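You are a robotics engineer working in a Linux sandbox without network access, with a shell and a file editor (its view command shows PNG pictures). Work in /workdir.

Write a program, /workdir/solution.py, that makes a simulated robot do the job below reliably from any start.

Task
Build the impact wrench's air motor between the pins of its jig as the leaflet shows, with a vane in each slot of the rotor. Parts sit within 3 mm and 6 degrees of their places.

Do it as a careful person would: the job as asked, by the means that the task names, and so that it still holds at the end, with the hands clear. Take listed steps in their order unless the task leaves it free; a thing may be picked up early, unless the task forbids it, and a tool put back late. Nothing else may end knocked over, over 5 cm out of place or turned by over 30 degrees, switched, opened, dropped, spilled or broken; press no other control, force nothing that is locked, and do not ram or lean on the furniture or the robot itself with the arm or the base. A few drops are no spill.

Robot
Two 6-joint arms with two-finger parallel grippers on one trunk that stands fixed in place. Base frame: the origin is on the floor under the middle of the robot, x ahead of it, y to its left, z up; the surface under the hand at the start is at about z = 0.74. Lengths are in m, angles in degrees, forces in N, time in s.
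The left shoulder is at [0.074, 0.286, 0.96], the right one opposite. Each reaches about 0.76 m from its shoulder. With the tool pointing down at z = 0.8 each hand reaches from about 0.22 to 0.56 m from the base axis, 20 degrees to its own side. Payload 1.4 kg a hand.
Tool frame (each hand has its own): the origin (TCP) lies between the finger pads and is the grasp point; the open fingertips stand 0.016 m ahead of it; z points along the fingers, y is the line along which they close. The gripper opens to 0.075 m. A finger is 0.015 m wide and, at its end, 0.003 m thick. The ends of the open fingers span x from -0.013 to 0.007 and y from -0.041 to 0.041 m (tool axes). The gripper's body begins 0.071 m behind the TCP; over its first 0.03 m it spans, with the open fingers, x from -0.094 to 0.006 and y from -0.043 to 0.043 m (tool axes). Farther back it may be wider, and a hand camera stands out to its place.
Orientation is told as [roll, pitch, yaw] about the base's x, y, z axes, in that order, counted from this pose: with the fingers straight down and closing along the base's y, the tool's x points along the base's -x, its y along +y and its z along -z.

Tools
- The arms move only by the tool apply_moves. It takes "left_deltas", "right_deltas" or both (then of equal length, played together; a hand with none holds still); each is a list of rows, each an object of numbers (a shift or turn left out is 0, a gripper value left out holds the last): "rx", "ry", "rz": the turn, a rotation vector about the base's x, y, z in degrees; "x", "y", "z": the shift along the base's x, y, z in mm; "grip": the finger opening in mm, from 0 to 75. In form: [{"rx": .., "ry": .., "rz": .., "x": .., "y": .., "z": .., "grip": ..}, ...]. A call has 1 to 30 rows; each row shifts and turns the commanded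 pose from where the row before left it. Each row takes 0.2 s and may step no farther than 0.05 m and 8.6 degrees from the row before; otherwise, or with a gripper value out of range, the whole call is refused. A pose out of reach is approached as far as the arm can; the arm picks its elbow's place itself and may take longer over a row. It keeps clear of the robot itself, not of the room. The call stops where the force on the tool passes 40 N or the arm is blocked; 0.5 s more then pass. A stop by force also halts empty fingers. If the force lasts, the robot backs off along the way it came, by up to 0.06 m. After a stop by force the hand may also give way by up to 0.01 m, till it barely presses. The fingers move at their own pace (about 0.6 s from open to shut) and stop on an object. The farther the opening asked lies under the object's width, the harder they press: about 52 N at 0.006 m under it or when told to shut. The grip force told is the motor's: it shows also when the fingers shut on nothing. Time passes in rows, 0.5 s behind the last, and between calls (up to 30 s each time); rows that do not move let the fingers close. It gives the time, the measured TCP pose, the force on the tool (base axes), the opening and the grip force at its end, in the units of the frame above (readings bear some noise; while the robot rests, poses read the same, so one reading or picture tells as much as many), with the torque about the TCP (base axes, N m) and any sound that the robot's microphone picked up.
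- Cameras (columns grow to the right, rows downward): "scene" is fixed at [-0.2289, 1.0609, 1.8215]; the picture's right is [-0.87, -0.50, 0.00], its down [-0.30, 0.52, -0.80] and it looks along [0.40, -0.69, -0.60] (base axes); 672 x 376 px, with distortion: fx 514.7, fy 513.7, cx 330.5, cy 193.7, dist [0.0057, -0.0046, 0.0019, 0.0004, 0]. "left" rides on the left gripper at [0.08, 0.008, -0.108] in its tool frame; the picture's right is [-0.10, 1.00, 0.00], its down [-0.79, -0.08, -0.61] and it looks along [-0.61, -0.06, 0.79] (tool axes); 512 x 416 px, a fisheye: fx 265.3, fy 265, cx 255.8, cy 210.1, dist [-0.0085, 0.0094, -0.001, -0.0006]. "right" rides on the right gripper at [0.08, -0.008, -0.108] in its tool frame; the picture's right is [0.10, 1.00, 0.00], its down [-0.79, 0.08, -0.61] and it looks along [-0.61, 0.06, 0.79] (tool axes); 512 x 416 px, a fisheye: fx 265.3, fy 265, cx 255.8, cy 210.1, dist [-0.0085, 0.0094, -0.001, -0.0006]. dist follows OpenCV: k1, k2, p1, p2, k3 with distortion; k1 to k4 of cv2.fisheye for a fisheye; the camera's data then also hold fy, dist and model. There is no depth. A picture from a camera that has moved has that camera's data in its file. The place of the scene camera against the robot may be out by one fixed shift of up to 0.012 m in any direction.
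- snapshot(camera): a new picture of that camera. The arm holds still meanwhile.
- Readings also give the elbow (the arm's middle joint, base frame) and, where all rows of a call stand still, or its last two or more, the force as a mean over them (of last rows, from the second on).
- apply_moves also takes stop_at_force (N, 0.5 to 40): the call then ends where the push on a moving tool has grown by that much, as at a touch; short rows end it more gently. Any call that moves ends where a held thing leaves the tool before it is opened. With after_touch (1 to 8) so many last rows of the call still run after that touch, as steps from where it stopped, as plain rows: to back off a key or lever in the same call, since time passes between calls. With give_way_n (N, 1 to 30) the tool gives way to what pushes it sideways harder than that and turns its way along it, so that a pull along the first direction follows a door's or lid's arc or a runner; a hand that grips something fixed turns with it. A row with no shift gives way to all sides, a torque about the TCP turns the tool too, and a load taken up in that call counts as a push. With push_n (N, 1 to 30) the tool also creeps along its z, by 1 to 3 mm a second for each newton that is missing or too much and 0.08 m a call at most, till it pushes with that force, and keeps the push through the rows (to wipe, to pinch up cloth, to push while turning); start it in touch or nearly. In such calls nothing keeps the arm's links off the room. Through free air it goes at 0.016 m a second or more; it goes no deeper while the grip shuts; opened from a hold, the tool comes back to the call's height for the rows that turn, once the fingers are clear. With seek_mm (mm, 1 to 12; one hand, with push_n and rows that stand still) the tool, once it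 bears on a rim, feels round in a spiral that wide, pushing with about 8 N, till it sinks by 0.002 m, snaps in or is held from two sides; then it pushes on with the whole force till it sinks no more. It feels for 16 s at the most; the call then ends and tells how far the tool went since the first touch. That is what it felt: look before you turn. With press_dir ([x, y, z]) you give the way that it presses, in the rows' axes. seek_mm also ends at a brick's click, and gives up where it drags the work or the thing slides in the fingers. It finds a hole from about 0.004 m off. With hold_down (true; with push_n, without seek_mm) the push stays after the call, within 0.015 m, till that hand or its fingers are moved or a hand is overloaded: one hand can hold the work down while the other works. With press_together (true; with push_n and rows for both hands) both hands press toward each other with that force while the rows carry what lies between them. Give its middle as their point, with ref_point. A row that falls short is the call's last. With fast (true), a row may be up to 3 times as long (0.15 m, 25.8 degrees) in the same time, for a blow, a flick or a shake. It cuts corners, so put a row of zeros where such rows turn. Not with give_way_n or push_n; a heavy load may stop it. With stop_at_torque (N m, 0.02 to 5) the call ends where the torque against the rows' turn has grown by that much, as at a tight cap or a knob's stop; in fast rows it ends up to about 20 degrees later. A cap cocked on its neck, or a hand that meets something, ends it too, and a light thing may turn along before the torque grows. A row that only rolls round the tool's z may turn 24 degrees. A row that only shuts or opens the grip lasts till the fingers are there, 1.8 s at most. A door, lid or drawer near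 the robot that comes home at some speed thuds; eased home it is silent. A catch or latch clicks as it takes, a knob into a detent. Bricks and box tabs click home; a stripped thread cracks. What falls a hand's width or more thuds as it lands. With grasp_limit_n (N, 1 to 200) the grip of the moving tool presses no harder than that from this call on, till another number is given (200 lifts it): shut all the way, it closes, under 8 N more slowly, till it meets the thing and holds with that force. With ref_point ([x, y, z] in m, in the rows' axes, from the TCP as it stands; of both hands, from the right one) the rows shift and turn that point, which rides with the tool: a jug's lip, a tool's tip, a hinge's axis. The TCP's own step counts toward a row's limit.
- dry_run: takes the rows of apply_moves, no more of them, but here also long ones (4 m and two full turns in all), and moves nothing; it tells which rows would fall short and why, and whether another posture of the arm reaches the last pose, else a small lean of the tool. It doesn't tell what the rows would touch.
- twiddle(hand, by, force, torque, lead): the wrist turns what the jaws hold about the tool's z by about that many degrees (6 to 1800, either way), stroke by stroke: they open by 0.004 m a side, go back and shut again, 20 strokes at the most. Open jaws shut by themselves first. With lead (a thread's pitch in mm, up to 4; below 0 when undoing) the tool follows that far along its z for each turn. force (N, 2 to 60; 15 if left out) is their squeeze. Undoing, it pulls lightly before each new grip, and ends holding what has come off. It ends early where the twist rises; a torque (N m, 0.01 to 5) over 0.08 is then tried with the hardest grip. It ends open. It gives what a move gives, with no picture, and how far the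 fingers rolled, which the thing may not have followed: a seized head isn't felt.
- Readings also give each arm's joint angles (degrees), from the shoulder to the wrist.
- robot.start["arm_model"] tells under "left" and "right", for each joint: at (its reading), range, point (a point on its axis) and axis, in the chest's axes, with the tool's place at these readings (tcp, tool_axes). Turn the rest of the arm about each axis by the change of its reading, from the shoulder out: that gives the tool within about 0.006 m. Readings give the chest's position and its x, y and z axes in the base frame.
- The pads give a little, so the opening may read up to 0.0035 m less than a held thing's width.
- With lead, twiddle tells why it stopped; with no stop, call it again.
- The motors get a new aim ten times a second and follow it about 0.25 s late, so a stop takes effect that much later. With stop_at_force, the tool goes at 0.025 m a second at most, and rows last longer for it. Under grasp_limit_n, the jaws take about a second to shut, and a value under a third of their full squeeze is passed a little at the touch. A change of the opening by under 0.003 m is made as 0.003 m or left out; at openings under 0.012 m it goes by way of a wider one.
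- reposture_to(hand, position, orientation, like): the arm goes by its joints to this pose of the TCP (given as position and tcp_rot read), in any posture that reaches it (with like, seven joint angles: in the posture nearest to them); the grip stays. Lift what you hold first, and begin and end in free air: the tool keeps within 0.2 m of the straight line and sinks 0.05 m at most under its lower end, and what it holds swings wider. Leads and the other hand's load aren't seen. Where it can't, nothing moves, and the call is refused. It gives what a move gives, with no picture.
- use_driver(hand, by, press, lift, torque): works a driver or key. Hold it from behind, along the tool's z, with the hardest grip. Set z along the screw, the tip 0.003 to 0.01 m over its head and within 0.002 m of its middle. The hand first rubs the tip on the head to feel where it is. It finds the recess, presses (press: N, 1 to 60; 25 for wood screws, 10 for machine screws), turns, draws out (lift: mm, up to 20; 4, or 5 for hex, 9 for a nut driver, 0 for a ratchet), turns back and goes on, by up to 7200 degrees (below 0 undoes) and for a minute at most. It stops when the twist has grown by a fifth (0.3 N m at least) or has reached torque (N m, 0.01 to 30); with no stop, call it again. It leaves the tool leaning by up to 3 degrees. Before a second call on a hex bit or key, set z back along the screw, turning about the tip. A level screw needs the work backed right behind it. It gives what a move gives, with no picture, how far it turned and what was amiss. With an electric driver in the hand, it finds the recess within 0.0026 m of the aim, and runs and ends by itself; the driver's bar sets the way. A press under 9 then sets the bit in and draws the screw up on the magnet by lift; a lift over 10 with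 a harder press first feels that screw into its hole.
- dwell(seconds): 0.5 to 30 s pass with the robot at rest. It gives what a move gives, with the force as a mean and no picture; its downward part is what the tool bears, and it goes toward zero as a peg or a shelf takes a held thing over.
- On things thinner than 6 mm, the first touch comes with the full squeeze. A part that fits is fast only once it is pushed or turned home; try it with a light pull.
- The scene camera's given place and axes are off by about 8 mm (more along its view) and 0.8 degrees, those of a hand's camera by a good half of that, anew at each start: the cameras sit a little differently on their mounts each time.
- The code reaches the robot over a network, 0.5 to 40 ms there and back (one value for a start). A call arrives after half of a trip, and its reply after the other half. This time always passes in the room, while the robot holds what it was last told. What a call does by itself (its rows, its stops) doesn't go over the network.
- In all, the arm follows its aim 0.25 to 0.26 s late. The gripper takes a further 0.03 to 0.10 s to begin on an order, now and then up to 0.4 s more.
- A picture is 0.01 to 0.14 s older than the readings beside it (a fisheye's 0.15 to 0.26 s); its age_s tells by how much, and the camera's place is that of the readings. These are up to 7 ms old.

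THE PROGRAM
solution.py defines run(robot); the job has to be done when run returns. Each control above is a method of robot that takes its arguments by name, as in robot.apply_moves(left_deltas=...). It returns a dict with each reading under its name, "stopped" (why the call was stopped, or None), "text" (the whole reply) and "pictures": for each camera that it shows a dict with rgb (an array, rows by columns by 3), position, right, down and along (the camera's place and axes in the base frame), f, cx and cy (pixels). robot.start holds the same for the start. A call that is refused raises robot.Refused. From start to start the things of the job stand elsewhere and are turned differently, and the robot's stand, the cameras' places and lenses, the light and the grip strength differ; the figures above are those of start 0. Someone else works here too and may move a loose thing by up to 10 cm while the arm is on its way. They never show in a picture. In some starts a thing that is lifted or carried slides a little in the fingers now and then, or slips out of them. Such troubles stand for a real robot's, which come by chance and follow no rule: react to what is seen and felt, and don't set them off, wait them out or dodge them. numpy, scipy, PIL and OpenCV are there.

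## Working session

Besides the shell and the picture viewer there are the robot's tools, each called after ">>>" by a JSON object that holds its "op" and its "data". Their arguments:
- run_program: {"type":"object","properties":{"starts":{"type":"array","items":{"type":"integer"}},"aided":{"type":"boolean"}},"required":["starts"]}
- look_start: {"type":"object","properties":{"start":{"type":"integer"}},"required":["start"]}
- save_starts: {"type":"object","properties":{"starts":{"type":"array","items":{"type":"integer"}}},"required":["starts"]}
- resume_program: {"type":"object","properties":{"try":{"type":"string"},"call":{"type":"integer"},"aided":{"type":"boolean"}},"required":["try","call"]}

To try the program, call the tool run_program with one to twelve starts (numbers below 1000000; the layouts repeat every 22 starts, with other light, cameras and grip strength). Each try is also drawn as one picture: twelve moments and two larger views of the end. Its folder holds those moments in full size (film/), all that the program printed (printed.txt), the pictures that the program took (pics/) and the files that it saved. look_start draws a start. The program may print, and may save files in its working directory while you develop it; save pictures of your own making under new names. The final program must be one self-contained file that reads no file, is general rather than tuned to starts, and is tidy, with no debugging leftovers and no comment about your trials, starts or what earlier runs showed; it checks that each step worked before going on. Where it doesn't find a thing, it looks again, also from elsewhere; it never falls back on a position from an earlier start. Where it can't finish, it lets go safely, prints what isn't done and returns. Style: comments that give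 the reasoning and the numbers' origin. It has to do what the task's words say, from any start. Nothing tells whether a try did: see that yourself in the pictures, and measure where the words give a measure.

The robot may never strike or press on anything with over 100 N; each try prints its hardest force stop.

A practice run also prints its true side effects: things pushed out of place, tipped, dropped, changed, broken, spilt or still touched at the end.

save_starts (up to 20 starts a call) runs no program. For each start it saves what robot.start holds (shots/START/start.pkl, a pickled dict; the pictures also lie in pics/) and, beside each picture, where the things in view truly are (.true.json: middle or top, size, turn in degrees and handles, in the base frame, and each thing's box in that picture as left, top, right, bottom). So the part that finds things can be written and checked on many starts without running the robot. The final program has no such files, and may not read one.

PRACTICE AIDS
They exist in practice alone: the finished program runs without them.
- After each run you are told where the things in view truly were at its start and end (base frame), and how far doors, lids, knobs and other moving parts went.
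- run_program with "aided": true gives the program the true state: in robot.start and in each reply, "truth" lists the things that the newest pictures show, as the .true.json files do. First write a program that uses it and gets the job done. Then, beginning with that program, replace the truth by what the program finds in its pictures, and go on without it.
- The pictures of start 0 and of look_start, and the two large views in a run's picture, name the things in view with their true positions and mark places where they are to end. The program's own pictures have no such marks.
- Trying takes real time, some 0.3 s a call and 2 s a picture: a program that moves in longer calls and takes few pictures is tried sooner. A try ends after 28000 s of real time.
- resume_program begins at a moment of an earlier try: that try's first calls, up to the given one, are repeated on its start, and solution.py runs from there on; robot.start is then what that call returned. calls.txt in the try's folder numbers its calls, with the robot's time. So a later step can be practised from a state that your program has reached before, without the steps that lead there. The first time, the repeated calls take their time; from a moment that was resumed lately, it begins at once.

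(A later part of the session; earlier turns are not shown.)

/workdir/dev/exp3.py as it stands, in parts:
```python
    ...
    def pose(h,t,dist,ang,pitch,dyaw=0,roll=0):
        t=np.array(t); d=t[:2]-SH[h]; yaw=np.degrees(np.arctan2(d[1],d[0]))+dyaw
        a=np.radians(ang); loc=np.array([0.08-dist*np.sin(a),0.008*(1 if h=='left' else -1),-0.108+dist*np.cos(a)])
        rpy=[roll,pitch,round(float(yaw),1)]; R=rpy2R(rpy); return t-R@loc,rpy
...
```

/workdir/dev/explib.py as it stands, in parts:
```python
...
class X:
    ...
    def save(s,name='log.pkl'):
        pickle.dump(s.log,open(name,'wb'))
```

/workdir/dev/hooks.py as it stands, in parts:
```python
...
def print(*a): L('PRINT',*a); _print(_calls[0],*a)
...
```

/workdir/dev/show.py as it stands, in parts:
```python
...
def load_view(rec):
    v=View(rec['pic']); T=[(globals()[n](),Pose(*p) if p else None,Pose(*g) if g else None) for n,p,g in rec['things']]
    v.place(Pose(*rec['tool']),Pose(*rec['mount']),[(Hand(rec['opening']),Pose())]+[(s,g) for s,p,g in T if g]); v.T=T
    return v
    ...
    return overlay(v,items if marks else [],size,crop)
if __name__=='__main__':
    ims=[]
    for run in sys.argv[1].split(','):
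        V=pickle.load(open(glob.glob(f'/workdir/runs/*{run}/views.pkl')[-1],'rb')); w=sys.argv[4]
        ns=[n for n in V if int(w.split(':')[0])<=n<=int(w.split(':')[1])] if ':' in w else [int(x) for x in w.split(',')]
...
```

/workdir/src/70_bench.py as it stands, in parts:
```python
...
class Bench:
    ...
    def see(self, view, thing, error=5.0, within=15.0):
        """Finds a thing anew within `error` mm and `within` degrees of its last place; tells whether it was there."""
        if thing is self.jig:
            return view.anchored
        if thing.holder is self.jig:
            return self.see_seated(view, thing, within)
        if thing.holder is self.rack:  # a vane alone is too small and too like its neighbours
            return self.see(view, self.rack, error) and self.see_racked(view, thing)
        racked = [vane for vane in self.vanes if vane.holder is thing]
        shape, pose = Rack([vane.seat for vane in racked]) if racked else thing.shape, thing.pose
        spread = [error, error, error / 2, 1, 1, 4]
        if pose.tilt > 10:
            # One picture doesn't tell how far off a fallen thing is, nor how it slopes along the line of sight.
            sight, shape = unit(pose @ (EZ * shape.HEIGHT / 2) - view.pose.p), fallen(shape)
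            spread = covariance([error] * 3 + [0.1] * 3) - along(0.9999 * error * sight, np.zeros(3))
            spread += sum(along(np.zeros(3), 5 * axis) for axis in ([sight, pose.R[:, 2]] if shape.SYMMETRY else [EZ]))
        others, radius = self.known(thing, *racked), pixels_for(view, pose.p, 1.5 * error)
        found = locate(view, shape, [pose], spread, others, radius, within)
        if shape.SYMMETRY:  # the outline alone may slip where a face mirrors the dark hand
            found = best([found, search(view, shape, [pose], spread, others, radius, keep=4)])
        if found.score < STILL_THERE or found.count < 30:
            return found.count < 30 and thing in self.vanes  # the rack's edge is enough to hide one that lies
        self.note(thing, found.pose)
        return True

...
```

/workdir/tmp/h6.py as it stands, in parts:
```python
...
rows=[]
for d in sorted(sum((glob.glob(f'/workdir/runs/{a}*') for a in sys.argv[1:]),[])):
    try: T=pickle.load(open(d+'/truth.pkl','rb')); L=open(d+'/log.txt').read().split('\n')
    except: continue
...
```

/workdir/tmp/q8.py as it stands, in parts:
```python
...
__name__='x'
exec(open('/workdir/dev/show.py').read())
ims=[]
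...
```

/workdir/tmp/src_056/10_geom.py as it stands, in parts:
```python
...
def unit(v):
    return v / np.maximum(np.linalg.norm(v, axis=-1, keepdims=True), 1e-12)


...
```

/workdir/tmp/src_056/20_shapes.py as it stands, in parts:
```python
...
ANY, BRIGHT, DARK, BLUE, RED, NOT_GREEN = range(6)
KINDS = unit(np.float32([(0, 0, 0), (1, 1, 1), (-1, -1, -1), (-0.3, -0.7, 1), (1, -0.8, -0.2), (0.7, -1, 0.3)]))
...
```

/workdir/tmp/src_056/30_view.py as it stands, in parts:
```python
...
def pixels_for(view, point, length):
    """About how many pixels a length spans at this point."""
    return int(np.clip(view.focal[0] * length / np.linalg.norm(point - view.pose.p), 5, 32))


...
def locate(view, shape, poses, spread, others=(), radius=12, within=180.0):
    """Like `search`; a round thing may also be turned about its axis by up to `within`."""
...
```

```bash
cd /workdir && cat src/30_view.py; sed -n '/^class Ring/,/^class Rotor/p' src/25_parts.py
```

```text
# ---------------------------------------------------------------- pictures

class View:
    """One picture of a hand camera (a fisheye), and the camera's pose."""

    def __init__(self, picture):
        self.rgb = np.asarray(picture["rgb"]).astype(np.float32)
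        # The square root evens out the contrast of edges in dark and in bright places.
        self.tone = cv2.GaussianBlur(16 * np.sqrt(self.rgb + 8), (0, 0), 0.7)
        self.slopes = [cv2.Sobel(self.tone, -1, *d, scale=0.125) for d in ((1, 0), (0, 1))]
        self.focal = np.array([picture["f"], picture.get("fy", picture["f"])], float)
        self.middle = np.array([picture["cx"], picture["cy"]], float)
        self.lens = np.r_[np.asarray(picture["dist"], float)[3::-1], 1.0]
        axes = np.column_stack([picture["right"], picture["down"], picture["along"]])
        self.told = Pose(1000 * np.asarray(picture["position"]), Rotation.from_matrix(axes).as_matrix())
        self.pose, self.tool, self.hand, self.anchored = self.told, None, [], False

    def place(self, tool, mount, carried):
        """Sets where the tool was; `carried` lists the (shape, pose) of what rode on it."""
        self.tool, self.pose = tool, tool @ mount
        self.hand = [(shape, tool @ pose) for shape, pose in carried]

    @cached_property
    def colours(self):
        """Logarithms of red to green, of blue to green, and of green, each counted from the green table's.
        That takes out the light and the camera's cast."""
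        red, green, blue = np.log(cv2.GaussianBlur(self.rgb, (0, 0), 0.8) + 6).transpose(2, 0, 1)
        colours = np.stack([red - green, blue - green, green], -1)
        lit = colours[green > np.median(green)]
        greenness = -np.maximum(lit[:, 0], lit[:, 1])
        return colours - np.median(lit[greenness > np.percentile(greenness, 80)], axis=0)

    def pixels(self, points):
        q = (points - self.pose.p) @ self.pose.R
        r = np.maximum(np.hypot(q[..., 0], q[..., 1]), 1e-9)
        angle = np.arctan2(r, q[..., 2])
        return q[..., :2] * (angle * np.polyval(self.lens, angle ** 2) / r)[..., None] * self.focal + self.middle

    def rays(self, pixels):
        q = (np.asarray(pixels, float) - self.middle) / self.focal
        r = np.maximum(np.linalg.norm(q, axis=-1), 1e-9)
        angle = r
        for _ in range(4):
            angle = r / np.polyval(self.lens, angle ** 2)
        return np.concatenate([q * (np.sin(angle) / r)[..., None], np.cos(angle)[..., None]], -1) @ self.pose.R.T

    def shows(self, pixels, margin=4):
        """Inside the frame, and inside the lens's image circle (275 px across its radius)."""
        height, width = self.rgb.shape[:2]
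        return ((pixels > margin).all(-1) & (pixels < np.array([width, height]) - 1 - margin).all(-1)
                & (np.linalg.norm(pixels - self.middle, axis=-1) < 272 - margin))

    def sample(self, image, pixels):
        flat = pixels.reshape(len(pixels), -1, 2).astype(np.float32)
        values = cv2.remap(image, flat, None, cv2.INTER_CUBIC, borderMode=cv2.BORDER_REPLICATE)
        return values.reshape(pixels.shape[:-1] + image.shape[2:])

    def trace(self, edges):
        """Where edges lie in the picture, and the unit vector from each toward its left side."""
        at = self.pixels(edges[:, :3])
        ahead = unit(self.pixels(edges[:, :3] + 0.1 * edges[:, 3:6]) - at)
        return at, ahead[:, ::-1] * [1, -1]

    def per_mm(self, points, directions):
        """How many pixels each point moves along its direction in the picture for 1 mm along x, y and z."""
        at = self.pixels(points)
        return np.column_stack([((self.pixels(points + 0.1 * e) - at) * directions).sum(1) for e in (EX, EY, EZ)]) / 0.1

    def find_edges(self, at, across, kinds, reach):
        """How far across (px) the nearest clear edge lies from each place, and its contrast."""
        offsets = np.arange(-reach - 1.5, reach + 1.6, 0.5)
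        grid = at[:, None] + offsets[None, :, None] * across[:, None]
        ahead = (across[:, ::-1] * [-1, 1])[:, None]
        profile = sum(self.sample(self.tone, grid + s * ahead) for s in (-1, 0, 1)) / 3
        slope = contrast(profile[:, 2:] - profile[:, :-2], kinds)
        before, here, after = slope[:, :-2], slope[:, 1:-1], slope[:, 2:]
        offsets = offsets[2:-2]
        merit = np.where((here >= before) & (here > after), here / (here + 10), 0)
        merit = merit * np.exp(-0.5 * (offsets / (0.7 * reach + 0.3)) ** 2)
        peak = (np.arange(len(at)), merit.argmax(1))
        bend = np.maximum(2 * here[peak] - before[peak] - after[peak], 1e-6)
        fine = np.clip((after[peak] - before[peak]) / (2 * bend), -0.5, 0.5)
        return offsets[peak[1]] + 0.5 * fine, np.where(merit[peak] > 0, here[peak], 0)


def pixels_for(view, point, length):
    """About how many pixels a length spans at this point."""
    return int(np.clip(view.focal[0] * length / np.linalg.norm(point - view.pose.p), 5, 32))


def contrast(change, kinds):
    """How much of a change of colour (edges first, colours last) is of each edge's kind."""
    shape = (-1,) + (1,) * (change.ndim - 2)
    signed = (change * KINDS[kinds.astype(int)].reshape(shape + (3,))).sum(-1)
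    return np.where(kinds.reshape(shape) == ANY, np.linalg.norm(change, axis=-1), np.maximum(signed, 0))


def hidden(points, eye, things, grow):
    """Which points one of the (shape, pose) things hides from `eye`."""
    out = np.zeros(len(points), bool)
    for shape, pose in things:
        back = pose.inv()
        local, local_eye = back @ points, back @ eye
        for solid in shape.solids:
            out |= solid.hides(local, local_eye, grow)
    return out


def visible_edges(view, shape, pose, others=()):
    """The edges of a shape (in its own frame) that the camera should see."""
    edges = shape.edges(pose.inv() @ view.pose.p)
    points = pose @ edges[:, :3]
    keep = view.shows(view.pixels(points)) & ~hidden(points, view.pose.p, [(shape, pose)], -0.3)
    # Other things are taken a little larger, so that their outlines are not mistaken for this one's.
    keep &= ~hidden(points, view.pose.p, view.hand + list(others), 0.8)
    return edges[keep]


def edge_equations(view, edges, origin, reach):
    """For edges placed in the room: how far (px) the picture wants each moved, how the six
    numbers of a move about `origin` do that, and how clear each edge is (0 to 1)."""
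    at, across = view.trace(edges)
    offset, strength = view.find_edges(at, across, edges[:, 6], reach)
    slope = view.per_mm(edges[:, :3], across)
    rows = np.c_[slope, np.radians(np.cross(edges[:, :3] - origin, slope))]
    return offset, rows, strength ** 2 / (strength ** 2 + 3.0 ** 2)


def covariance(spread):
    """Of a pose, from six deviations along the room's axes (or a covariance already)."""
    return np.diag(np.square(spread, dtype=float)) if np.ndim(spread) == 1 else spread


def along(shift, by):
    """The covariance of a pose that may be off by this move."""
    return np.outer(np.r_[shift, by], np.r_[shift, by])


class Fit:
    """A pose found in a picture. `score` is the share of the expected edges that were there,
    `count` how many were expected, `information` the inverse covariance that they give."""

    def __init__(self, pose, score=0.0, count=0, information=np.zeros((6, 6))):
        self.pose, self.score, self.count, self.information = pose, score, count, information


def fit(views, shape, pose, spread, others=(), reaches=(4, 3, 2, 1.5, 1.2), expected=None):
    """Moves a shape till its edges lie on those of a view, or of a list of views.

    `spread` tells how far it may lie from `expected`.
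    """
    expected = expected or pose
    prior = np.linalg.inv(covariance(spread))
    for reach in reaches:
        sights = [(view, placed(visible_edges(view, shape, pose, others), pose)) for view in np.atleast_1d(views)]
        equations = [edge_equations(view, edges, pose.p, reach) for view, edges in sights if len(edges) >= 8]
        if not equations:
            return Fit(pose)
        offset, rows, clear = (np.concatenate(parts) for parts in zip(*equations))
        pull, step = prior @ expected.minus(pose), np.zeros(6)
        for scale in (0.6, 0.4, 0.3, 0.3):
            weight = clear / (1 + ((offset - rows @ step) / (scale * reach)) ** 2) ** 2
            # Neighbouring samples err together, so each counts as if good to 1 px only.
            information = rows.T @ (rows * weight[:, None])
            step = np.linalg.solve(information + prior, rows.T @ (weight * offset) + pull)
        pose = pose.moved(step[:3], step[3:])
    score = np.mean(clear * np.exp(-0.5 * ((offset - rows @ step) / 0.6) ** 2))
    return Fit(pose, score, len(rows), information)


def edge_merits(view, shape, pose, others, radius):
    """How well a shape's edges match when they are shifted in the picture by up to `radius` px (rows, columns),
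    and their middle."""
    edges = placed(visible_edges(view, shape, pose, others), pose)
    if len(edges) < 8:
        return np.zeros((1, 1), np.float32), pose.p
    edges = edges[::max(1, len(edges) // 150)]
    at, across = view.trace(edges)
    gx, gy = view.slopes
    steps = np.arange(-radius, radius + 1)
    u = np.clip(np.round(at[:, 0, None, None]).astype(int) + steps[None, None, :], 0, gx.shape[1] - 1)
    v = np.clip(np.round(at[:, 1, None, None]).astype(int) + steps[None, :, None], 0, gx.shape[0] - 1)
    nx, ny = (across[:, k, None, None, None].astype(np.float32) for k in (0, 1))
    su, sv = gx[v, u], gy[v, u]
    with_it, against = contrast(su * nx + sv * ny, edges[:, 6]), np.linalg.norm(su * ny - sv * nx, axis=3)
    return (np.maximum(with_it - against, 0) / (with_it + 4)).mean(0), edges[:, :3].mean(0)


def slide_to_edges(view, shape, pose, spread, others, radius, keep):
    """The best few poses among those that differ from `pose` by a shift in the picture, with their merits."""
    merit, middle = edge_merits(view, shape, pose, others, radius)
    peaks = np.argwhere(merit == cv2.dilate(merit, np.ones((5, 5))))
    peaks = peaks[np.argsort(-merit[tuple(peaks.T)])[:keep]]
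    rays = view.rays(view.pixels(middle) + peaks[:, ::-1] - len(merit) // 2)
    # Along each ray, the place that the spread makes likeliest.
    weighted = np.linalg.solve(covariance(spread)[:3, :3], rays.T).T
    distances = weighted @ (middle - view.pose.p) / (weighted * rays).sum(1)
    return [Fit(pose.moved(view.pose.p + distance * ray - middle), merit[tuple(peak)])
            for distance, ray, peak in zip(distances, rays, peaks)]


def slide_in_views(views, shape, pose):
    """The pose shifted, by up to 24 mm sideways and 12 in height, to where its edges match best in all the views."""
    steps = np.arange(-24, 25, 1.5)
    shifts, total = np.stack(np.meshgrid(steps, steps, steps[8:-8]), -1).reshape(-1, 3), 0
    for view in views:
        merit, middle = edge_merits(view, shape, pose, (), pixels_for(view, pose.p, 28))
        at = np.round(view.pixels(middle + shifts) - view.pixels(middle)).astype(int) + len(merit) // 2
        # The views agree to about 1 mm only.
        merit = np.pad(cv2.dilate(merit, np.ones((3, 3))), 1)
        total = total + merit[tuple(np.clip(at + 1, 0, len(merit) - 1).T[::-1])]
    return Fit(pose.moved(shifts[total.argmax()]), total.max() / len(views))


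def best(fits):
    return max(fits, key=lambda found: found.score, default=Fit(Pose()))


def pooled(fits, doubt):
    """The score of several fits together; `doubt` more edges count as missing, so that a few can't score high."""
    return sum(found.score * found.count for found in fits) / (sum(found.count for found in fits) + doubt)


def ranked(fits, count):
    return sorted(fits, key=lambda found: -found.score)[:count]


def search(view, shape, poses, spread, others=(), radius=12, keep=2):
    """The best fit that starts within `radius` px of one of these poses."""
    starts = [start for pose in poses for start in slide_to_edges(view, shape, pose, spread, others, radius, keep)]
    rough = [fit(view, shape, start.pose, spread, others, (4, 2.5, 1.5)) for start in ranked(starts, 6)]
    return best(fit(view, shape, found.pose, spread, others, (2.5, 1.5, 1.2, 1.2)) for found in ranked(rough, 3))


def spin_to_marks(view, shape, pose, others, within=180.0, keep=2):
    """The best few of the poses that differ from `pose` by a turn about the shape's axis."""
    within = min(within, shape.SYMMETRY / 2)
    poses = [pose @ upright((0, 0, 0), angle) for angle in np.arange(-within, within, 3.0)]
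    marks = [placed(shape.marks(turned.inv() @ view.pose.p), turned) for turned in poses]
    edges, owner = np.vstack(marks), np.repeat(np.arange(len(poses)), [len(some) for some in marks])
    seen = view.shows(view.pixels(edges[:, :3])) & ~hidden(edges[:, :3], view.pose.p, view.hand + list(others), 0.8)
    seen &= np.concatenate([~hidden(some[:, :3], view.pose.p, [(shape, turned)], -0.3)
                            for some, turned in zip(marks, poses)])
    if not seen.any():
        return [pose]
    offset, strength = view.find_edges(*view.trace(edges[seen]), edges[seen, 6], 2)
    there = strength / (strength + 6) * np.exp(-0.5 * (offset / 1.2) ** 2)
    merit = np.bincount(owner[seen], there, len(poses)) / (np.bincount(owner[seen], minlength=len(poses)) + 10)
    peaks = np.flatnonzero((merit >= np.roll(merit, 1)) & (merit >= np.roll(merit, -1)))
    return [poses[k] for k in peaks[np.argsort(-merit[peaks])[:keep]]]


def locate(view, shape, poses, spread, others=(), radius=12, within=180.0):
    """Like `search`; a round thing may also be turned about its axis by up to `within`."""
    if not shape.SYMMETRY:
        return search(view, shape, poses, spread, others, radius)
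    rough = search(view, Only(shape, shape.outline), poses, spread, others, radius)
    if rough.score < 0.3:
        return rough
    spread = covariance(spread) + along(np.zeros(3), 5 * rough.pose.R[:, 2])
    return best(fit(view, shape, pose, spread, others, (2.5, 2, 1.5, 1.2, 1.2))
                for pose in spin_to_marks(view, shape, rough.pose, others, within))


def measure_mount(picture, told):
    """Where a hand's camera truly sits in the tool frame, from the outlines of the open fingers.

    It is off by some millimetres and tenths of a degree. The fingers are tried at several distances,
    since their two edges are easily mixed up.
    """
    view, hand = View(picture), Hand(OPEN)
    view.pose, hand.solids = told, []
    spread = [4, 4, 4, 0.45, 0.45, 0.45]
    starts = [start for depth in (-10, -5, 0, 5, 10)
              for start in slide_to_edges(view, hand, Pose(depth * told.R[:, 2]), spread, (), 30, 1)]
    found = best(fit(view, hand, start.pose, spread, (), (6, 4, 3, 2, 1.5, 1.2), Pose()) for start in starts)
    return Fit(found.pose.inv() @ told, found.score)


class Plan:
    """What some views show of the level plane at one height, as a map with 2 mm cells.

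    `test` picks out colours; `marked` tells for each cell what share of the views that see it show
    such a colour. A view doesn't see a cell if its line of sight meets something that is known.
    """
    CELL = 2.0

    def __init__(self, views, corner, size, height, known, test):
        steps = [np.arange(low, low + length, self.CELL) for low, length in zip(corner, size)]
        x, y = np.meshgrid(*steps, indexing="ij")
        self.points = np.stack([x, y, height + 0 * x], -1)
        seeing, marking = np.zeros(x.shape), np.zeros(x.shape)
        for view in views:
            eye, pixels = view.pose.p, view.pixels(self.points)
            feet = eye + (self.points[::2, ::2] - eye) * eye[2] / max(eye[2] - height, 1)
            covered = hidden(feet.reshape(-1, 3), eye, view.hand + known, 2.5).reshape(feet.shape[:2])
            seen = view.shows(pixels) & ~covered.repeat(2, 0).repeat(2, 1)[:len(x), :x.shape[1]]
            seeing += seen
            marking += seen & test(*np.moveaxis(view.sample(view.colours, pixels), -1, 0))
        self.seen, self.marked = seeing > 0, marking / np.maximum(seeing, 1)

    def at(self, cells, points):
        index = np.round((points[..., :2] - self.points[0, 0, :2]) / self.CELL).astype(int)
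        return cells[tuple(np.moveaxis(np.clip(index, 0, np.array(cells.shape) - 1), -1, 0))]

    def share(self, kernel):
        """How much of what is seen of a kernel around each cell is marked; mostly unseen counts as little."""
        weights = (kernel / kernel.sum()).astype(np.float32)
        total = lambda cells: cv2.filter2D(cells.astype(np.float32), -1, weights, borderType=cv2.BORDER_CONSTANT)
        return total(self.marked) / np.maximum(total(self.seen), 0.45)

    def spots(self, shape, yaws, count):
        """Poses on the table at which a shape's footprint is marked and a band around it is not, the clearest first."""
        reach = self.CELL * (np.linalg.norm(shape.points[:, :2], axis=1).max() // self.CELL + 8)
        steps = np.arange(-reach, reach + 1, self.CELL)
        around = np.stack(np.meshgrid(steps, steps, [2.0], indexing="ij"), -1)[:, :, 0]
        gaps = [Hull(shape.points).gap(upright((0, 0, 0), -yaw) @ around) for yaw in yaws]
        merits = np.array([self.share(gap < 0) - 1.3 * self.share((gap > 2) & (gap < 14)) for gap in gaps])
        merit = cv2.GaussianBlur(merits.max(0), (0, 0), 1.5)
        peaks = np.argwhere((merit == cv2.dilate(merit, np.ones((21, 21)))) & (merit > 0.08))
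        return [upright(self.points[i, j] * [1, 1, 0], yaws[merits[:, i, j].argmax()])
                for i, j in peaks[np.argsort(-merit[tuple(peaks.T)])[:count]]]
class Ring(Shape):
    """What the end plates and the cylinder share: a round outside with two notches on the x axis.
    RADIUS is where the chamfered rims show, LIP where the notches' edges do."""
    RADIUS, LIP, NOTCH_R, NOTCH_HALF = 27.0, 27.45, 23.0, 2.5
    SYMMETRY, BORE_AT = 180, (0.0, 0.0)

    def __init__(self):
        self.solids = [Round(self.RADIUS, 0, self.HEIGHT, bore=self.BORE, bore_centre=self.BORE_AT)]

    def outline(self, eye):
        first, last = facing(eye, self.RADIUS)
        rim = [arc(self.RADIUS, self.HEIGHT, self.SHOULDER, first, last), arc(self.RADIUS, 0, self.FOOT, first, last),
               arc(self.RADIUS, self.HEIGHT, self.BACK, last, first + 360),
               flanks(self.RADIUS, 0, self.HEIGHT, eye, self.FOOT)]
        rim = off_slots(np.vstack(rim), 2, self.NOTCH_HALF)
        # A glancing view shows no details of the top.
        return np.vstack([rim, self.face()]) if self.steepness(eye) > 0.17 else rim

    def marks(self, eye):
        r, y, z = self.NOTCH_R, self.NOTCH_HALF, self.HEIGHT
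        x = np.sqrt(self.LIP ** 2 - y ** 2)
        notch = [path([(x, y, z), (r, y, z), (r, -y, z), (x, -y, z)], self.NOTCH, 0.9),
                 line((x, y, 0), (x, y, z), self.NOTCH), line((x, -y, z), (x, -y, 0), self.NOTCH)]
        return spun(np.vstack(notch), (0, 180))


class BlackPlate(Ring):
    NAME, HEIGHT, BORE, LIP = "black end plate", 11.5, 4.9, 27.0
    BACK, SHOULDER, FOOT, NOTCH = DARK, BRIGHT, DARK, ANY
    SHRUNK = 0.98  # at a glancing view it mirrors its surroundings all along its outline, and looks this much smaller

    def __init__(self):
        self.solids = [Round(self.SHRUNK * self.RADIUS, 0, self.HEIGHT, bore=self.BORE)]

    def face(self):
        return arc(self.BORE, self.HEIGHT, step=1.5)

    def edges(self, eye):
        edges, middle = super().edges(eye), EZ * self.HEIGHT / 2
        edges[:, :3] = middle + (edges[:, :3] - middle) * np.interp(self.steepness(eye), [0.14, 0.38], [self.SHRUNK, 1])
        return edges


class BronzePlate(Ring):
    NAME, HEIGHT, BORE, SEAL_IN, SEAL_OUT = "bronze end plate", 12.0, 5.75, 8.14, 12.13
    BACK, SHOULDER, FOOT, NOTCH = NOT_GREEN, BRIGHT, NOT_GREEN, DARK

    def face(self):
        return np.vstack([arc(self.BORE, self.HEIGHT, DARK), arc(self.SEAL_IN, self.HEIGHT, BRIGHT),
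                          arc(self.SEAL_OUT, self.HEIGHT, DARK)])


class Cylinder(Ring):
    """Its bore is off the middle, so that the rotor touches the thick wall."""
    NAME, HEIGHT, BORE, BORE_AT, SYMMETRY = "cylinder", 40.0, 21.15, (0.0, 3.0), 360
    BACK, SHOULDER, FOOT, NOTCH = ANY, BRIGHT, DARK, DARK

    def face(self):
        return np.zeros((0, 7))

    def marks(self, eye):
        return np.vstack([super().marks(eye), arc(self.BORE, self.HEIGHT - 0.5, DARK, centre=self.BORE_AT),
                          arc(self.BORE, 0, BRIGHT, centre=self.BORE_AT)])


class Rotor(Shape):
```

```bash
cd /workdir && grep -n "STILL_THERE" src/*.py | head -3; python dev/show.py 059_start453 3 400 603,609,674 BronzePlate && cp tmp/a.png tmp/a1.png && python dev/show.py 059_start453 3 400 603,609,674 BronzePlate x && python -c "
from PIL import Image
a,b=Image.open('/workdir/tmp/a1.png'),Image.open('/workdir/tmp/a.png'); c=Image.new('RGB',(a.width,a.height*2)); c.paste(a,(0,0)); c.paste(b,(0,a.height)); c.save('/workdir/tmp/a2.png')"
```

```text
src/60_find.py:7:STILL_THERE, SEEN, CLEARLY = 0.35, 0.42, 0.56
src/70_bench.py:132:        if found.score < STILL_THERE or found.count < 30:
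src/70_bench.py:159:        if found.score > STILL_THERE:
```

View /workdir/tmp/a2.png

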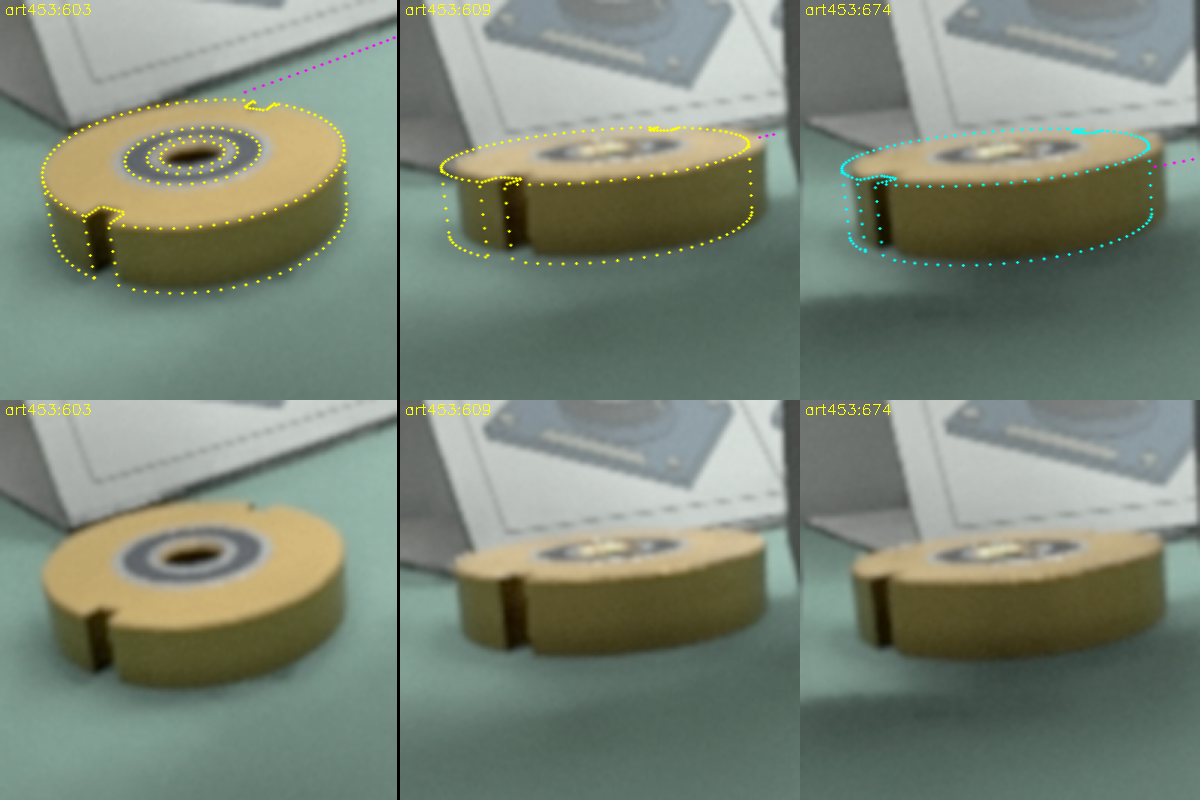

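```bash
cd /workdir && grep -n "KINDS" -B6 -A3 src/20_shapes.py | head -30; grep -n "NOT_GREEN" src/*.py; cat dev/common.py | head -20; cat > tmp/k1.py <<'EOF'
exec(open('/workdir/dev/show.py').read().split("if __name__")[0])
import collections
K0=KINDS.copy()
cands={'old':K0[NOT_GREEN],'r-b':np.array([.7,0,-.7]),'r-g/2-b/2':np.array([.82,-.41,-.41]),'mix':np.array([.75,-.2,-.6]),'yel':np.array([.55,.1,-.8])}
R=collections.defaultdict(list)
for d in sorted(sum((glob.glob(f'/workdir/runs/{a}*') for a in sys.argv[1:]),[])):
    V=pickle.load(open(d+'/views.pkl','rb')); L=open(d+'/log.txt').read().split('\n')
    n0=[int(l[1:l.index(']')]) for l in L if 'plan bronze' in l][0]
    use={int(l[1:l.index(']')]):('seated' if 'see_seated' in l else 'table' if 'see ' in l else 'held') for l in L if l.startswith('[') and ('see bronze' in l or 'see_seated bronze end plate True' in l or '  grip' in l)}
    for n,kind in use.items():
        if n<n0 or n not in V: continue
        v=load_view(V[n]); s,p,g=[t for t in v.T if isinstance(t[0],BronzePlate)][0]
        if kind=='held' and not g: continue
        if g: p=v.tool@g; v.hand=v.hand[:1]
        known=[(a,b) for a,b,c in v.T if b and not c and a is not s]; row=[]; first=None
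        for name,k in cands.items():
            KINDS[NOT_GREEN]=k
            f=locate(v,s,[p],[3,3,2,1,1,4],known,pixels_for(v,p.p,5),15); first=first or f
            row.append((f.score,np.linalg.norm(f.pose.p-first.pose.p),*(f.pose.p if kind=='seated' else (0,0,0))))
        R[kind].append(row)
        if row[0][0]<.42: print(d[-12:],n,kind,' '.join('%.2f/%.1f'%r[:2] for r in row),flush=True)
np.set_printoptions(precision=2,suppress=True)
for kind,r in R.items():
    r=np.array(r); print(kind,len(r))
    for i,name in enumerate(cands): print('  %-10s'%name,np.percentile(r[:,i,0],[0,5,25,50]),'shift',np.percentile(r[:,i,1],[50,90,100]),r[:,i,2:].mean(0),r[:,i,2:].std(0))
EOF
time python tmp/k1.py 056 057 058 059
```

```text
72-
73-
74-# An edge is sampled as rows of seven numbers: a point, the edge's direction, and its kind.
75-# The kind tells what is known of its two sides: seen from the camera, the side to the left
76-# of the direction is the brighter, the bluer, ... one. (Weights of red, green and blue.)
77-ANY, BRIGHT, DARK, BLUE, RED, NOT_GREEN = range(6)
78:KINDS = unit(np.float32([(0, 0, 0), (1, 1, 1), (-1, -1, -1), (-0.3, -0.7, 1), (1, -0.8, -0.2), (0.7, -1, 0.3)]))
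79-
80-
81-def line(a, b, kind=ANY, step=2.0, margin=0.6):
src/20_shapes.py:77:ANY, BRIGHT, DARK, BLUE, RED, NOT_GREEN = range(6)
src/25_parts.py:141:    BACK, SHOULDER, FOOT, NOTCH = NOT_GREEN, BRIGHT, NOT_GREEN, DARK
src/25_parts.py:256:        return line(EY * 170, EY * -110, NOT_GREEN, 3)
import sys, glob, pickle, json, os
sys.path.insert(0,'/workdir/tmp'); sys.path.insert(0,'/workdir/dev')
from sheet import sheet
for _f in sorted(glob.glob('/workdir/src/*.py')): exec(compile(open(_f).read(),_f,'exec'))
exec(open('/workdir/dev/data.py').read())
np.set_printoptions(precision=2,suppress=True,linewidth=170)
def overlay(view,items,sc=3,crop=None,gamma=0.7,rot=True,pad=25):
    """items: list of world edge arrays"""
    pts=[view.pixels(e[:,:3]) for e in items]
    if crop is None:
        a=np.vstack(pts); lo=np.maximum(a.min(0)-pad,0).astype(int); hi=np.minimum(a.max(0)+pad,[512,416]).astype(int); crop=[*lo,*hi]
    im=(255*(view.rgb[crop[1]:crop[3],crop[0]:crop[2],::-1]/255)**gamma).astype(np.uint8)
    if sc is None or sc>20: sc=min(8,(sc or 600)/max(im.shape[:2]))
    im=cv2.resize(im,None,fx=sc,fy=sc,interpolation=cv2.INTER_CUBIC)
    cols=[(0,0,255),(255,0,255),(255,255,0),(0,255,255),(0,255,0),(255,0,0)]
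    for k,p in enumerate(pts):
        for q in p: cv2.circle(im,tuple((((q-crop[:2]+.5)*sc-.5)*16).astype(int)),14,cols[k%6],-1,cv2.LINE_AA,4)
    return cv2.rotate(im,cv2.ROTATE_180) if rot else im
from kin import rpy2R
def mount0(h):
057_start436 449 held 0.40/0.0 0.49/2.8 0.49/2.5 0.50/2.4 0.52/2.2
057_start436 452 held 0.40/0.0 0.49/2.3 0.47/2.2 0.51/2.3 0.51/2.1
057_start436 455 held 0.39/0.0 0.49/2.2 0.48/2.1 0.50/2.4 0.50/2.6
058_start446 479 table 0.04/0.0 0.04/0.1 0.03/0.1 0.04/0.1 0.04/0.1
059_start453 609 table 0.34/0.0 0.57/0.7 0.56/0.7 0.57/0.3 0.58/1.0
059_start453 674 table 0.30/0.0 0.63/0.7 0.61/0.5 0.61/0.4 0.61/0.7
059_start453 743 table 0.38/0.0 0.66/2.1 0.64/2.0 0.66/1.9 0.67/2.2
059_start453 749 held 0.40/0.0 0.56/0.8 0.53/0.6 0.55/0.5 0.56/0.5
059_start453 752 held 0.25/0.0 0.60/2.3 0.59/1.5 0.60/1.8 0.57/2.0
059_start453 755 held 0.26/0.0 0.60/1.1 0.59/1.1 0.60/1.0 0.60/1.0
table 136
  old        [0.04 0.49 0.55 0.58] shift [0. 0. 0.] [0. 0. 0.] [0. 0. 0.]
  r-b        [0.04 0.61 0.65 0.69] shift [1.37 2.18 2.81] [0. 0. 0.] [0. 0. 0.]
  r-g/2-b/2  [0.03 0.61 0.64 0.69] shift [1.19 1.96 2.33] [0. 0. 0.] [0. 0. 0.]
  mix        [0.04 0.61 0.65 0.69] shift [1.33 2.1  2.54] [0. 0. 0.] [0. 0. 0.]
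  yel        [0.04 0.61 0.65 0.68] shift [1.5  2.19 2.55] [0. 0. 0.] [0. 0. 0.]
held 146
  old        [0.25 0.44 0.54 0.58] shift [0. 0. 0.] [0. 0. 0.] [0. 0. 0.]
  r-b        [0.49 0.52 0.65 0.72] shift [1.3  2.87 3.66] [0. 0. 0.] [0. 0. 0.]
  r-g/2-b/2  [0.47 0.51 0.63 0.7 ] shift [1.17 2.45 3.25] [0. 0. 0.] [0. 0. 0.]
  mix        [0.5  0.52 0.64 0.71] shift [1.23 2.85 3.7 ] [0. 0. 0.] [0. 0. 0.]
  yel        [0.5  0.52 0.65 0.71] shift [1.3  2.74 3.71] [0. 0. 0.] [0. 0. 0.]
seated 36
  old        [0.53 0.55 0.59 0.62] shift [0. 0. 0.] [-0.24  0.07 68.57] [0.29 0.42 0.32]
  r-b        [0.55 0.66 0.72 0.74] shift [0.44 1.04 1.75] [-0.18  0.08 68.58] [0.34 0.4  0.42]
  r-g/2-b/2  [0.55 0.66 0.71 0.74] shift [0.57 1.12 2.35] [-0.23  0.17 68.67] [0.36 0.45 0.44]
  mix        [0.54 0.65 0.71 0.73] shift [0.41 1.18 2.38] [-0.2   0.13 68.66] [0.35 0.44 0.46]
  yel        [0.54 0.61 0.67 0.71] shift [0.38 1.19 1.62] [-0.15  0.06 68.57] [0.33 0.38 0.41]
real	2m43.690s
user	2m40.235s
sys	0m2.356s
```

```bash
cd /workdir && ls && cat build.sh && cat tmp/k1.py && sed -n 65,95p src/20_shapes.py && sed -n 125,175p src/25_parts.py
```

```text
__pycache__
build.sh
dev
log.txt
pics
runs
shots
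solution.py
src
start0
tmp
#!/bin/bash
# build.sh [final | extra files]
cd /workdir
if [ "$1" = final ]; then cat src/*.py > solution.py; else cat src/*.py "$@" dev/hooks.py > solution.py; fi
python -m py_compile solution.py
exec(open('/workdir/dev/show.py').read().split("if __name__")[0])
import collections
K0=KINDS.copy()
cands={'old':K0[NOT_GREEN],'r-b':np.array([.7,0,-.7]),'r-g/2-b/2':np.array([.82,-.41,-.41]),'mix':np.array([.75,-.2,-.6]),'yel':np.array([.55,.1,-.8])}
R=collections.defaultdict(list)
for d in sorted(sum((glob.glob(f'/workdir/runs/{a}*') for a in sys.argv[1:]),[])):
    V=pickle.load(open(d+'/views.pkl','rb')); L=open(d+'/log.txt').read().split('\n')
    n0=[int(l[1:l.index(']')]) for l in L if 'plan bronze' in l][0]
    use={int(l[1:l.index(']')]):('seated' if 'see_seated' in l else 'table' if 'see ' in l else 'held') for l in L if l.startswith('[') and ('see bronze' in l or 'see_seated bronze end plate True' in l or '  grip' in l)}
    for n,kind in use.items():
        if n<n0 or n not in V: continue
        v=load_view(V[n]); s,p,g=[t for t in v.T if isinstance(t[0],BronzePlate)][0]
        if kind=='held' and not g: continue
        if g: p=v.tool@g; v.hand=v.hand[:1]
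        known=[(a,b) for a,b,c in v.T if b and not c and a is not s]; row=[]; first=None
        for name,k in cands.items():
            KINDS[NOT_GREEN]=k
            f=locate(v,s,[p],[3,3,2,1,1,4],known,pixels_for(v,p.p,5),15); first=first or f
            row.append((f.score,np.linalg.norm(f.pose.p-first.pose.p),*(f.pose.p if kind=='seated' else (0,0,0))))
        R[kind].append(row)
        if row[0][0]<.42: print(d[-12:],n,kind,' '.join('%.2f/%.1f'%r[:2] for r in row),flush=True)
np.set_printoptions(precision=2,suppress=True)
for kind,r in R.items():
    r=np.array(r); print(kind,len(r))
    for i,name in enumerate(cands): print('  %-10s'%name,np.percentile(r[:,i,0],[0,5,25,50]),'shift',np.percentile(r[:,i,1],[50,90,100]),r[:,i,2:].mean(0),r[:,i,2:].std(0))
        rate = (eye - points) @ self.planes[:, :3].T
        t = -outside / np.where(np.abs(rate) < 1e-9, 1e-9, rate)
        return np.where(rate < 0, t, 0).max(1).clip(0) < np.where(rate >= 0, t, 1).min(1).clip(None, 1)


def block(x0, x1, y0, y1, z0, z1):
    return Hull([(x, y, z) for x in (x0, x1) for y in (y0, y1) for z in (z0, z1)])


# An edge is sampled as rows of seven numbers: a point, the edge's direction, and its kind.
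# The kind tells what is known of its two sides: seen from the camera, the side to the left
# of the direction is the brighter, the bluer, ... one. (Weights of red, green and blue.)
ANY, BRIGHT, DARK, BLUE, RED, NOT_GREEN = range(6)
KINDS = unit(np.float32([(0, 0, 0), (1, 1, 1), (-1, -1, -1), (-0.3, -0.7, 1), (1, -0.8, -0.2), (0.7, -1, 0.3)]))


def line(a, b, kind=ANY, step=2.0, margin=0.6):
    a, b = np.array(a, float), np.array(b, float)
    length = np.linalg.norm(b - a)
    count = max(2, int(round(length / step)))
    s = np.linspace(margin, length - margin, count)
    return np.c_[a + np.outer(s, (b - a) / length), np.tile(np.r_[(b - a) / length, kind], (count, 1))]


def path(corners, kind=ANY, step=2.0):
    return np.vstack([line(a, b, kind, step) for a, b in zip(corners, corners[1:])])


def rectangle(x0, x1, y0, y1, z, kind=ANY, step=2.0):
    """Counter-clockwise from above, so that the kind tells of the inside; likewise for arcs."""
    return path([(x0, y0, z), (x1, y0, z), (x1, y1, z), (x0, y1, z), (x0, y0, z)], kind, step)
    SHRUNK = 0.98  # at a glancing view it mirrors its surroundings all along its outline, and looks this much smaller

    def __init__(self):
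        self.solids = [Round(self.SHRUNK * self.RADIUS, 0, self.HEIGHT, bore=self.BORE)]

    def face(self):
        return arc(self.BORE, self.HEIGHT, step=1.5)

    def edges(self, eye):
        edges, middle = super().edges(eye), EZ * self.HEIGHT / 2
        edges[:, :3] = middle + (edges[:, :3] - middle) * np.interp(self.steepness(eye), [0.14, 0.38], [self.SHRUNK, 1])
        return edges


class BronzePlate(Ring):
    NAME, HEIGHT, BORE, SEAL_IN, SEAL_OUT = "bronze end plate", 12.0, 5.75, 8.14, 12.13
    BACK, SHOULDER, FOOT, NOTCH = NOT_GREEN, BRIGHT, NOT_GREEN, DARK

    def face(self):
        return np.vstack([arc(self.BORE, self.HEIGHT, DARK), arc(self.SEAL_IN, self.HEIGHT, BRIGHT),
                          arc(self.SEAL_OUT, self.HEIGHT, DARK)])


class Cylinder(Ring):
    """Its bore is off the middle, so that the rotor touches the thick wall."""
    NAME, HEIGHT, BORE, BORE_AT, SYMMETRY = "cylinder", 40.0, 21.15, (0.0, 3.0), 360
    BACK, SHOULDER, FOOT, NOTCH = ANY, BRIGHT, DARK, DARK

    def face(self):
        return np.zeros((0, 7))

    def marks(self, eye):
        return np.vstack([super().marks(eye), arc(self.BORE, self.HEIGHT - 0.5, DARK, centre=self.BORE_AT),
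                          arc(self.BORE, 0, BRIGHT, centre=self.BORE_AT)])


class Rotor(Shape):
    """The origin is under the slotted body; the stub hangs below it, the splined shaft stands on it."""
    NAME, SYMMETRY = "rotor", 60
    RADIUS, HEIGHT, SLOT_R, SLOT_HALF = 18.0, 40.0, 6.4, 1.85
    SHAFT_R, SHAFT_TOP, STUB_R, STUB = 5.0, 60.6, 4.5, 11.0

    def __init__(self):
        self.solids = [Round(self.RADIUS, 0, self.HEIGHT), Round(self.SHAFT_R, 0, self.SHAFT_TOP),
                       Round(self.STUB_R, -self.STUB, 0)]

    def ends(self, eye):
        return np.vstack([flanks(self.SHAFT_R - 0.3, self.HEIGHT, self.SHAFT_TOP, eye),
                          arc(self.SHAFT_R, self.SHAFT_TOP, step=1.5),
                          flanks(self.STUB_R, -self.STUB, 0, eye), arc(self.STUB_R, -self.STUB, step=1.5)])
```

```bash
cd /workdir && cat > tmp/k2.py <<'E'
exec(open('/workdir/dev/show.py').read().split("if __name__")[0])
import collections
K0=KINDS.copy()
cands={'old':K0[NOT_GREEN],'mix':unit(np.float32([.75,-.2,-.6])),'half':unit(np.float32([.8,-.55,-.2]))}
R=collections.defaultdict(list)
for d in sorted(sum((glob.glob(f'/workdir/runs/{a}*') for a in sys.argv[1:]),[])):
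    V=pickle.load(open(d+'/views.pkl','rb')); L=open(d+'/log.txt').read().split('\n')
    n0=[int(l[1:l.index(']')]) for l in L if 'plan bronze' in l][0]
    use={int(l[1:l.index(']')]):('seated' if 'see_seated' in l else 'table' if 'see ' in l else 'held') for l in L if l.startswith('[') and ('see bronze' in l or 'see_seated bronze end plate True' in l or '  grip' in l)}
    for n,kind in use.items():
        if n<n0 or n not in V: continue
        v=load_view(V[n]); s,p,g=[t for t in v.T if isinstance(t[0],BronzePlate)][0]
        if kind=='held' and not g: continue
        if g: p=v.tool@g; v.hand=v.hand[:1]
        known=[(a,b) for a,b,c in v.T if b and not c and a is not s]; row=[]; first=None
        for name,k in cands.items():
            KINDS[NOT_GREEN]=k
            f=locate(v,s,[p],[3,3,2,1,1,4],known,pixels_for(v,p.p,5),15); first=first or f
            los=unit(f.pose.p-v.pose.p) if hasattr(v,'pose') else None
            dd=f.pose.p-first.pose.p
            row.append((f.score,dd@los,np.linalg.norm(dd-(dd@los)*los),*(v.tool.R.T@dd)))
        R[kind].append(row)
np.set_printoptions(precision=2,suppress=True)
for kind,r in R.items():
    r=np.array(r); print(kind,len(r))
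    for i,name in enumerate(cands): print('  %-10s'%name,np.percentile(r[:,i,0],[0,5,25,50]),'along',np.percentile(r[:,i,1],[0,10,50,90,100]),'across',np.percentile(r[:,i,2],[50,90,100]),'tool',r[:,i,3:].mean(0),r[:,i,3:].std(0))
E
grep -n "class View" -A32 src/30_view.py | head -70; grep -n "def locate" -A40 src/60_find.py | head -80
```

```text
4:class View:
5-    """One picture of a hand camera (a fisheye), and the camera's pose."""
6-
7-    def __init__(self, picture):
8-        self.rgb = np.asarray(picture["rgb"]).astype(np.float32)
9-        # The square root evens out the contrast of edges in dark and in bright places.
10-        self.tone = cv2.GaussianBlur(16 * np.sqrt(self.rgb + 8), (0, 0), 0.7)
11-        self.slopes = [cv2.Sobel(self.tone, -1, *d, scale=0.125) for d in ((1, 0), (0, 1))]
12-        self.focal = np.array([picture["f"], picture.get("fy", picture["f"])], float)
13-        self.middle = np.array([picture["cx"], picture["cy"]], float)
14-        self.lens = np.r_[np.asarray(picture["dist"], float)[3::-1], 1.0]
15-        axes = np.column_stack([picture["right"], picture["down"], picture["along"]])
16-        self.told = Pose(1000 * np.asarray(picture["position"]), Rotation.from_matrix(axes).as_matrix())
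17-        self.pose, self.tool, self.hand, self.anchored = self.told, None, [], False
18-
19-    def place(self, tool, mount, carried):
20-        """Sets where the tool was; `carried` lists the (shape, pose) of what rode on it."""
21-        self.tool, self.pose = tool, tool @ mount
22-        self.hand = [(shape, tool @ pose) for shape, pose in carried]
23-
24-    @cached_property
25-    def colours(self):
26-        """Logarithms of red to green, of blue to green, and of green, each counted from the green table's.
27-        That takes out the light and the camera's cast."""
28-        red, green, blue = np.log(cv2.GaussianBlur(self.rgb, (0, 0), 0.8) + 6).transpose(2, 0, 1)
29-        colours = np.stack([red - green, blue - green, green], -1)
30-        lit = colours[green > np.median(green)]
31-        greenness = -np.maximum(lit[:, 0], lit[:, 1])
32-        return colours - np.median(lit[greenness > np.percentile(greenness, 80)], axis=0)
33-
34-    def pixels(self, points):
35-        q = (points - self.pose.p) @ self.pose.R
36-        r = np.maximum(np.hypot(q[..., 0], q[..., 1]), 1e-9)
```

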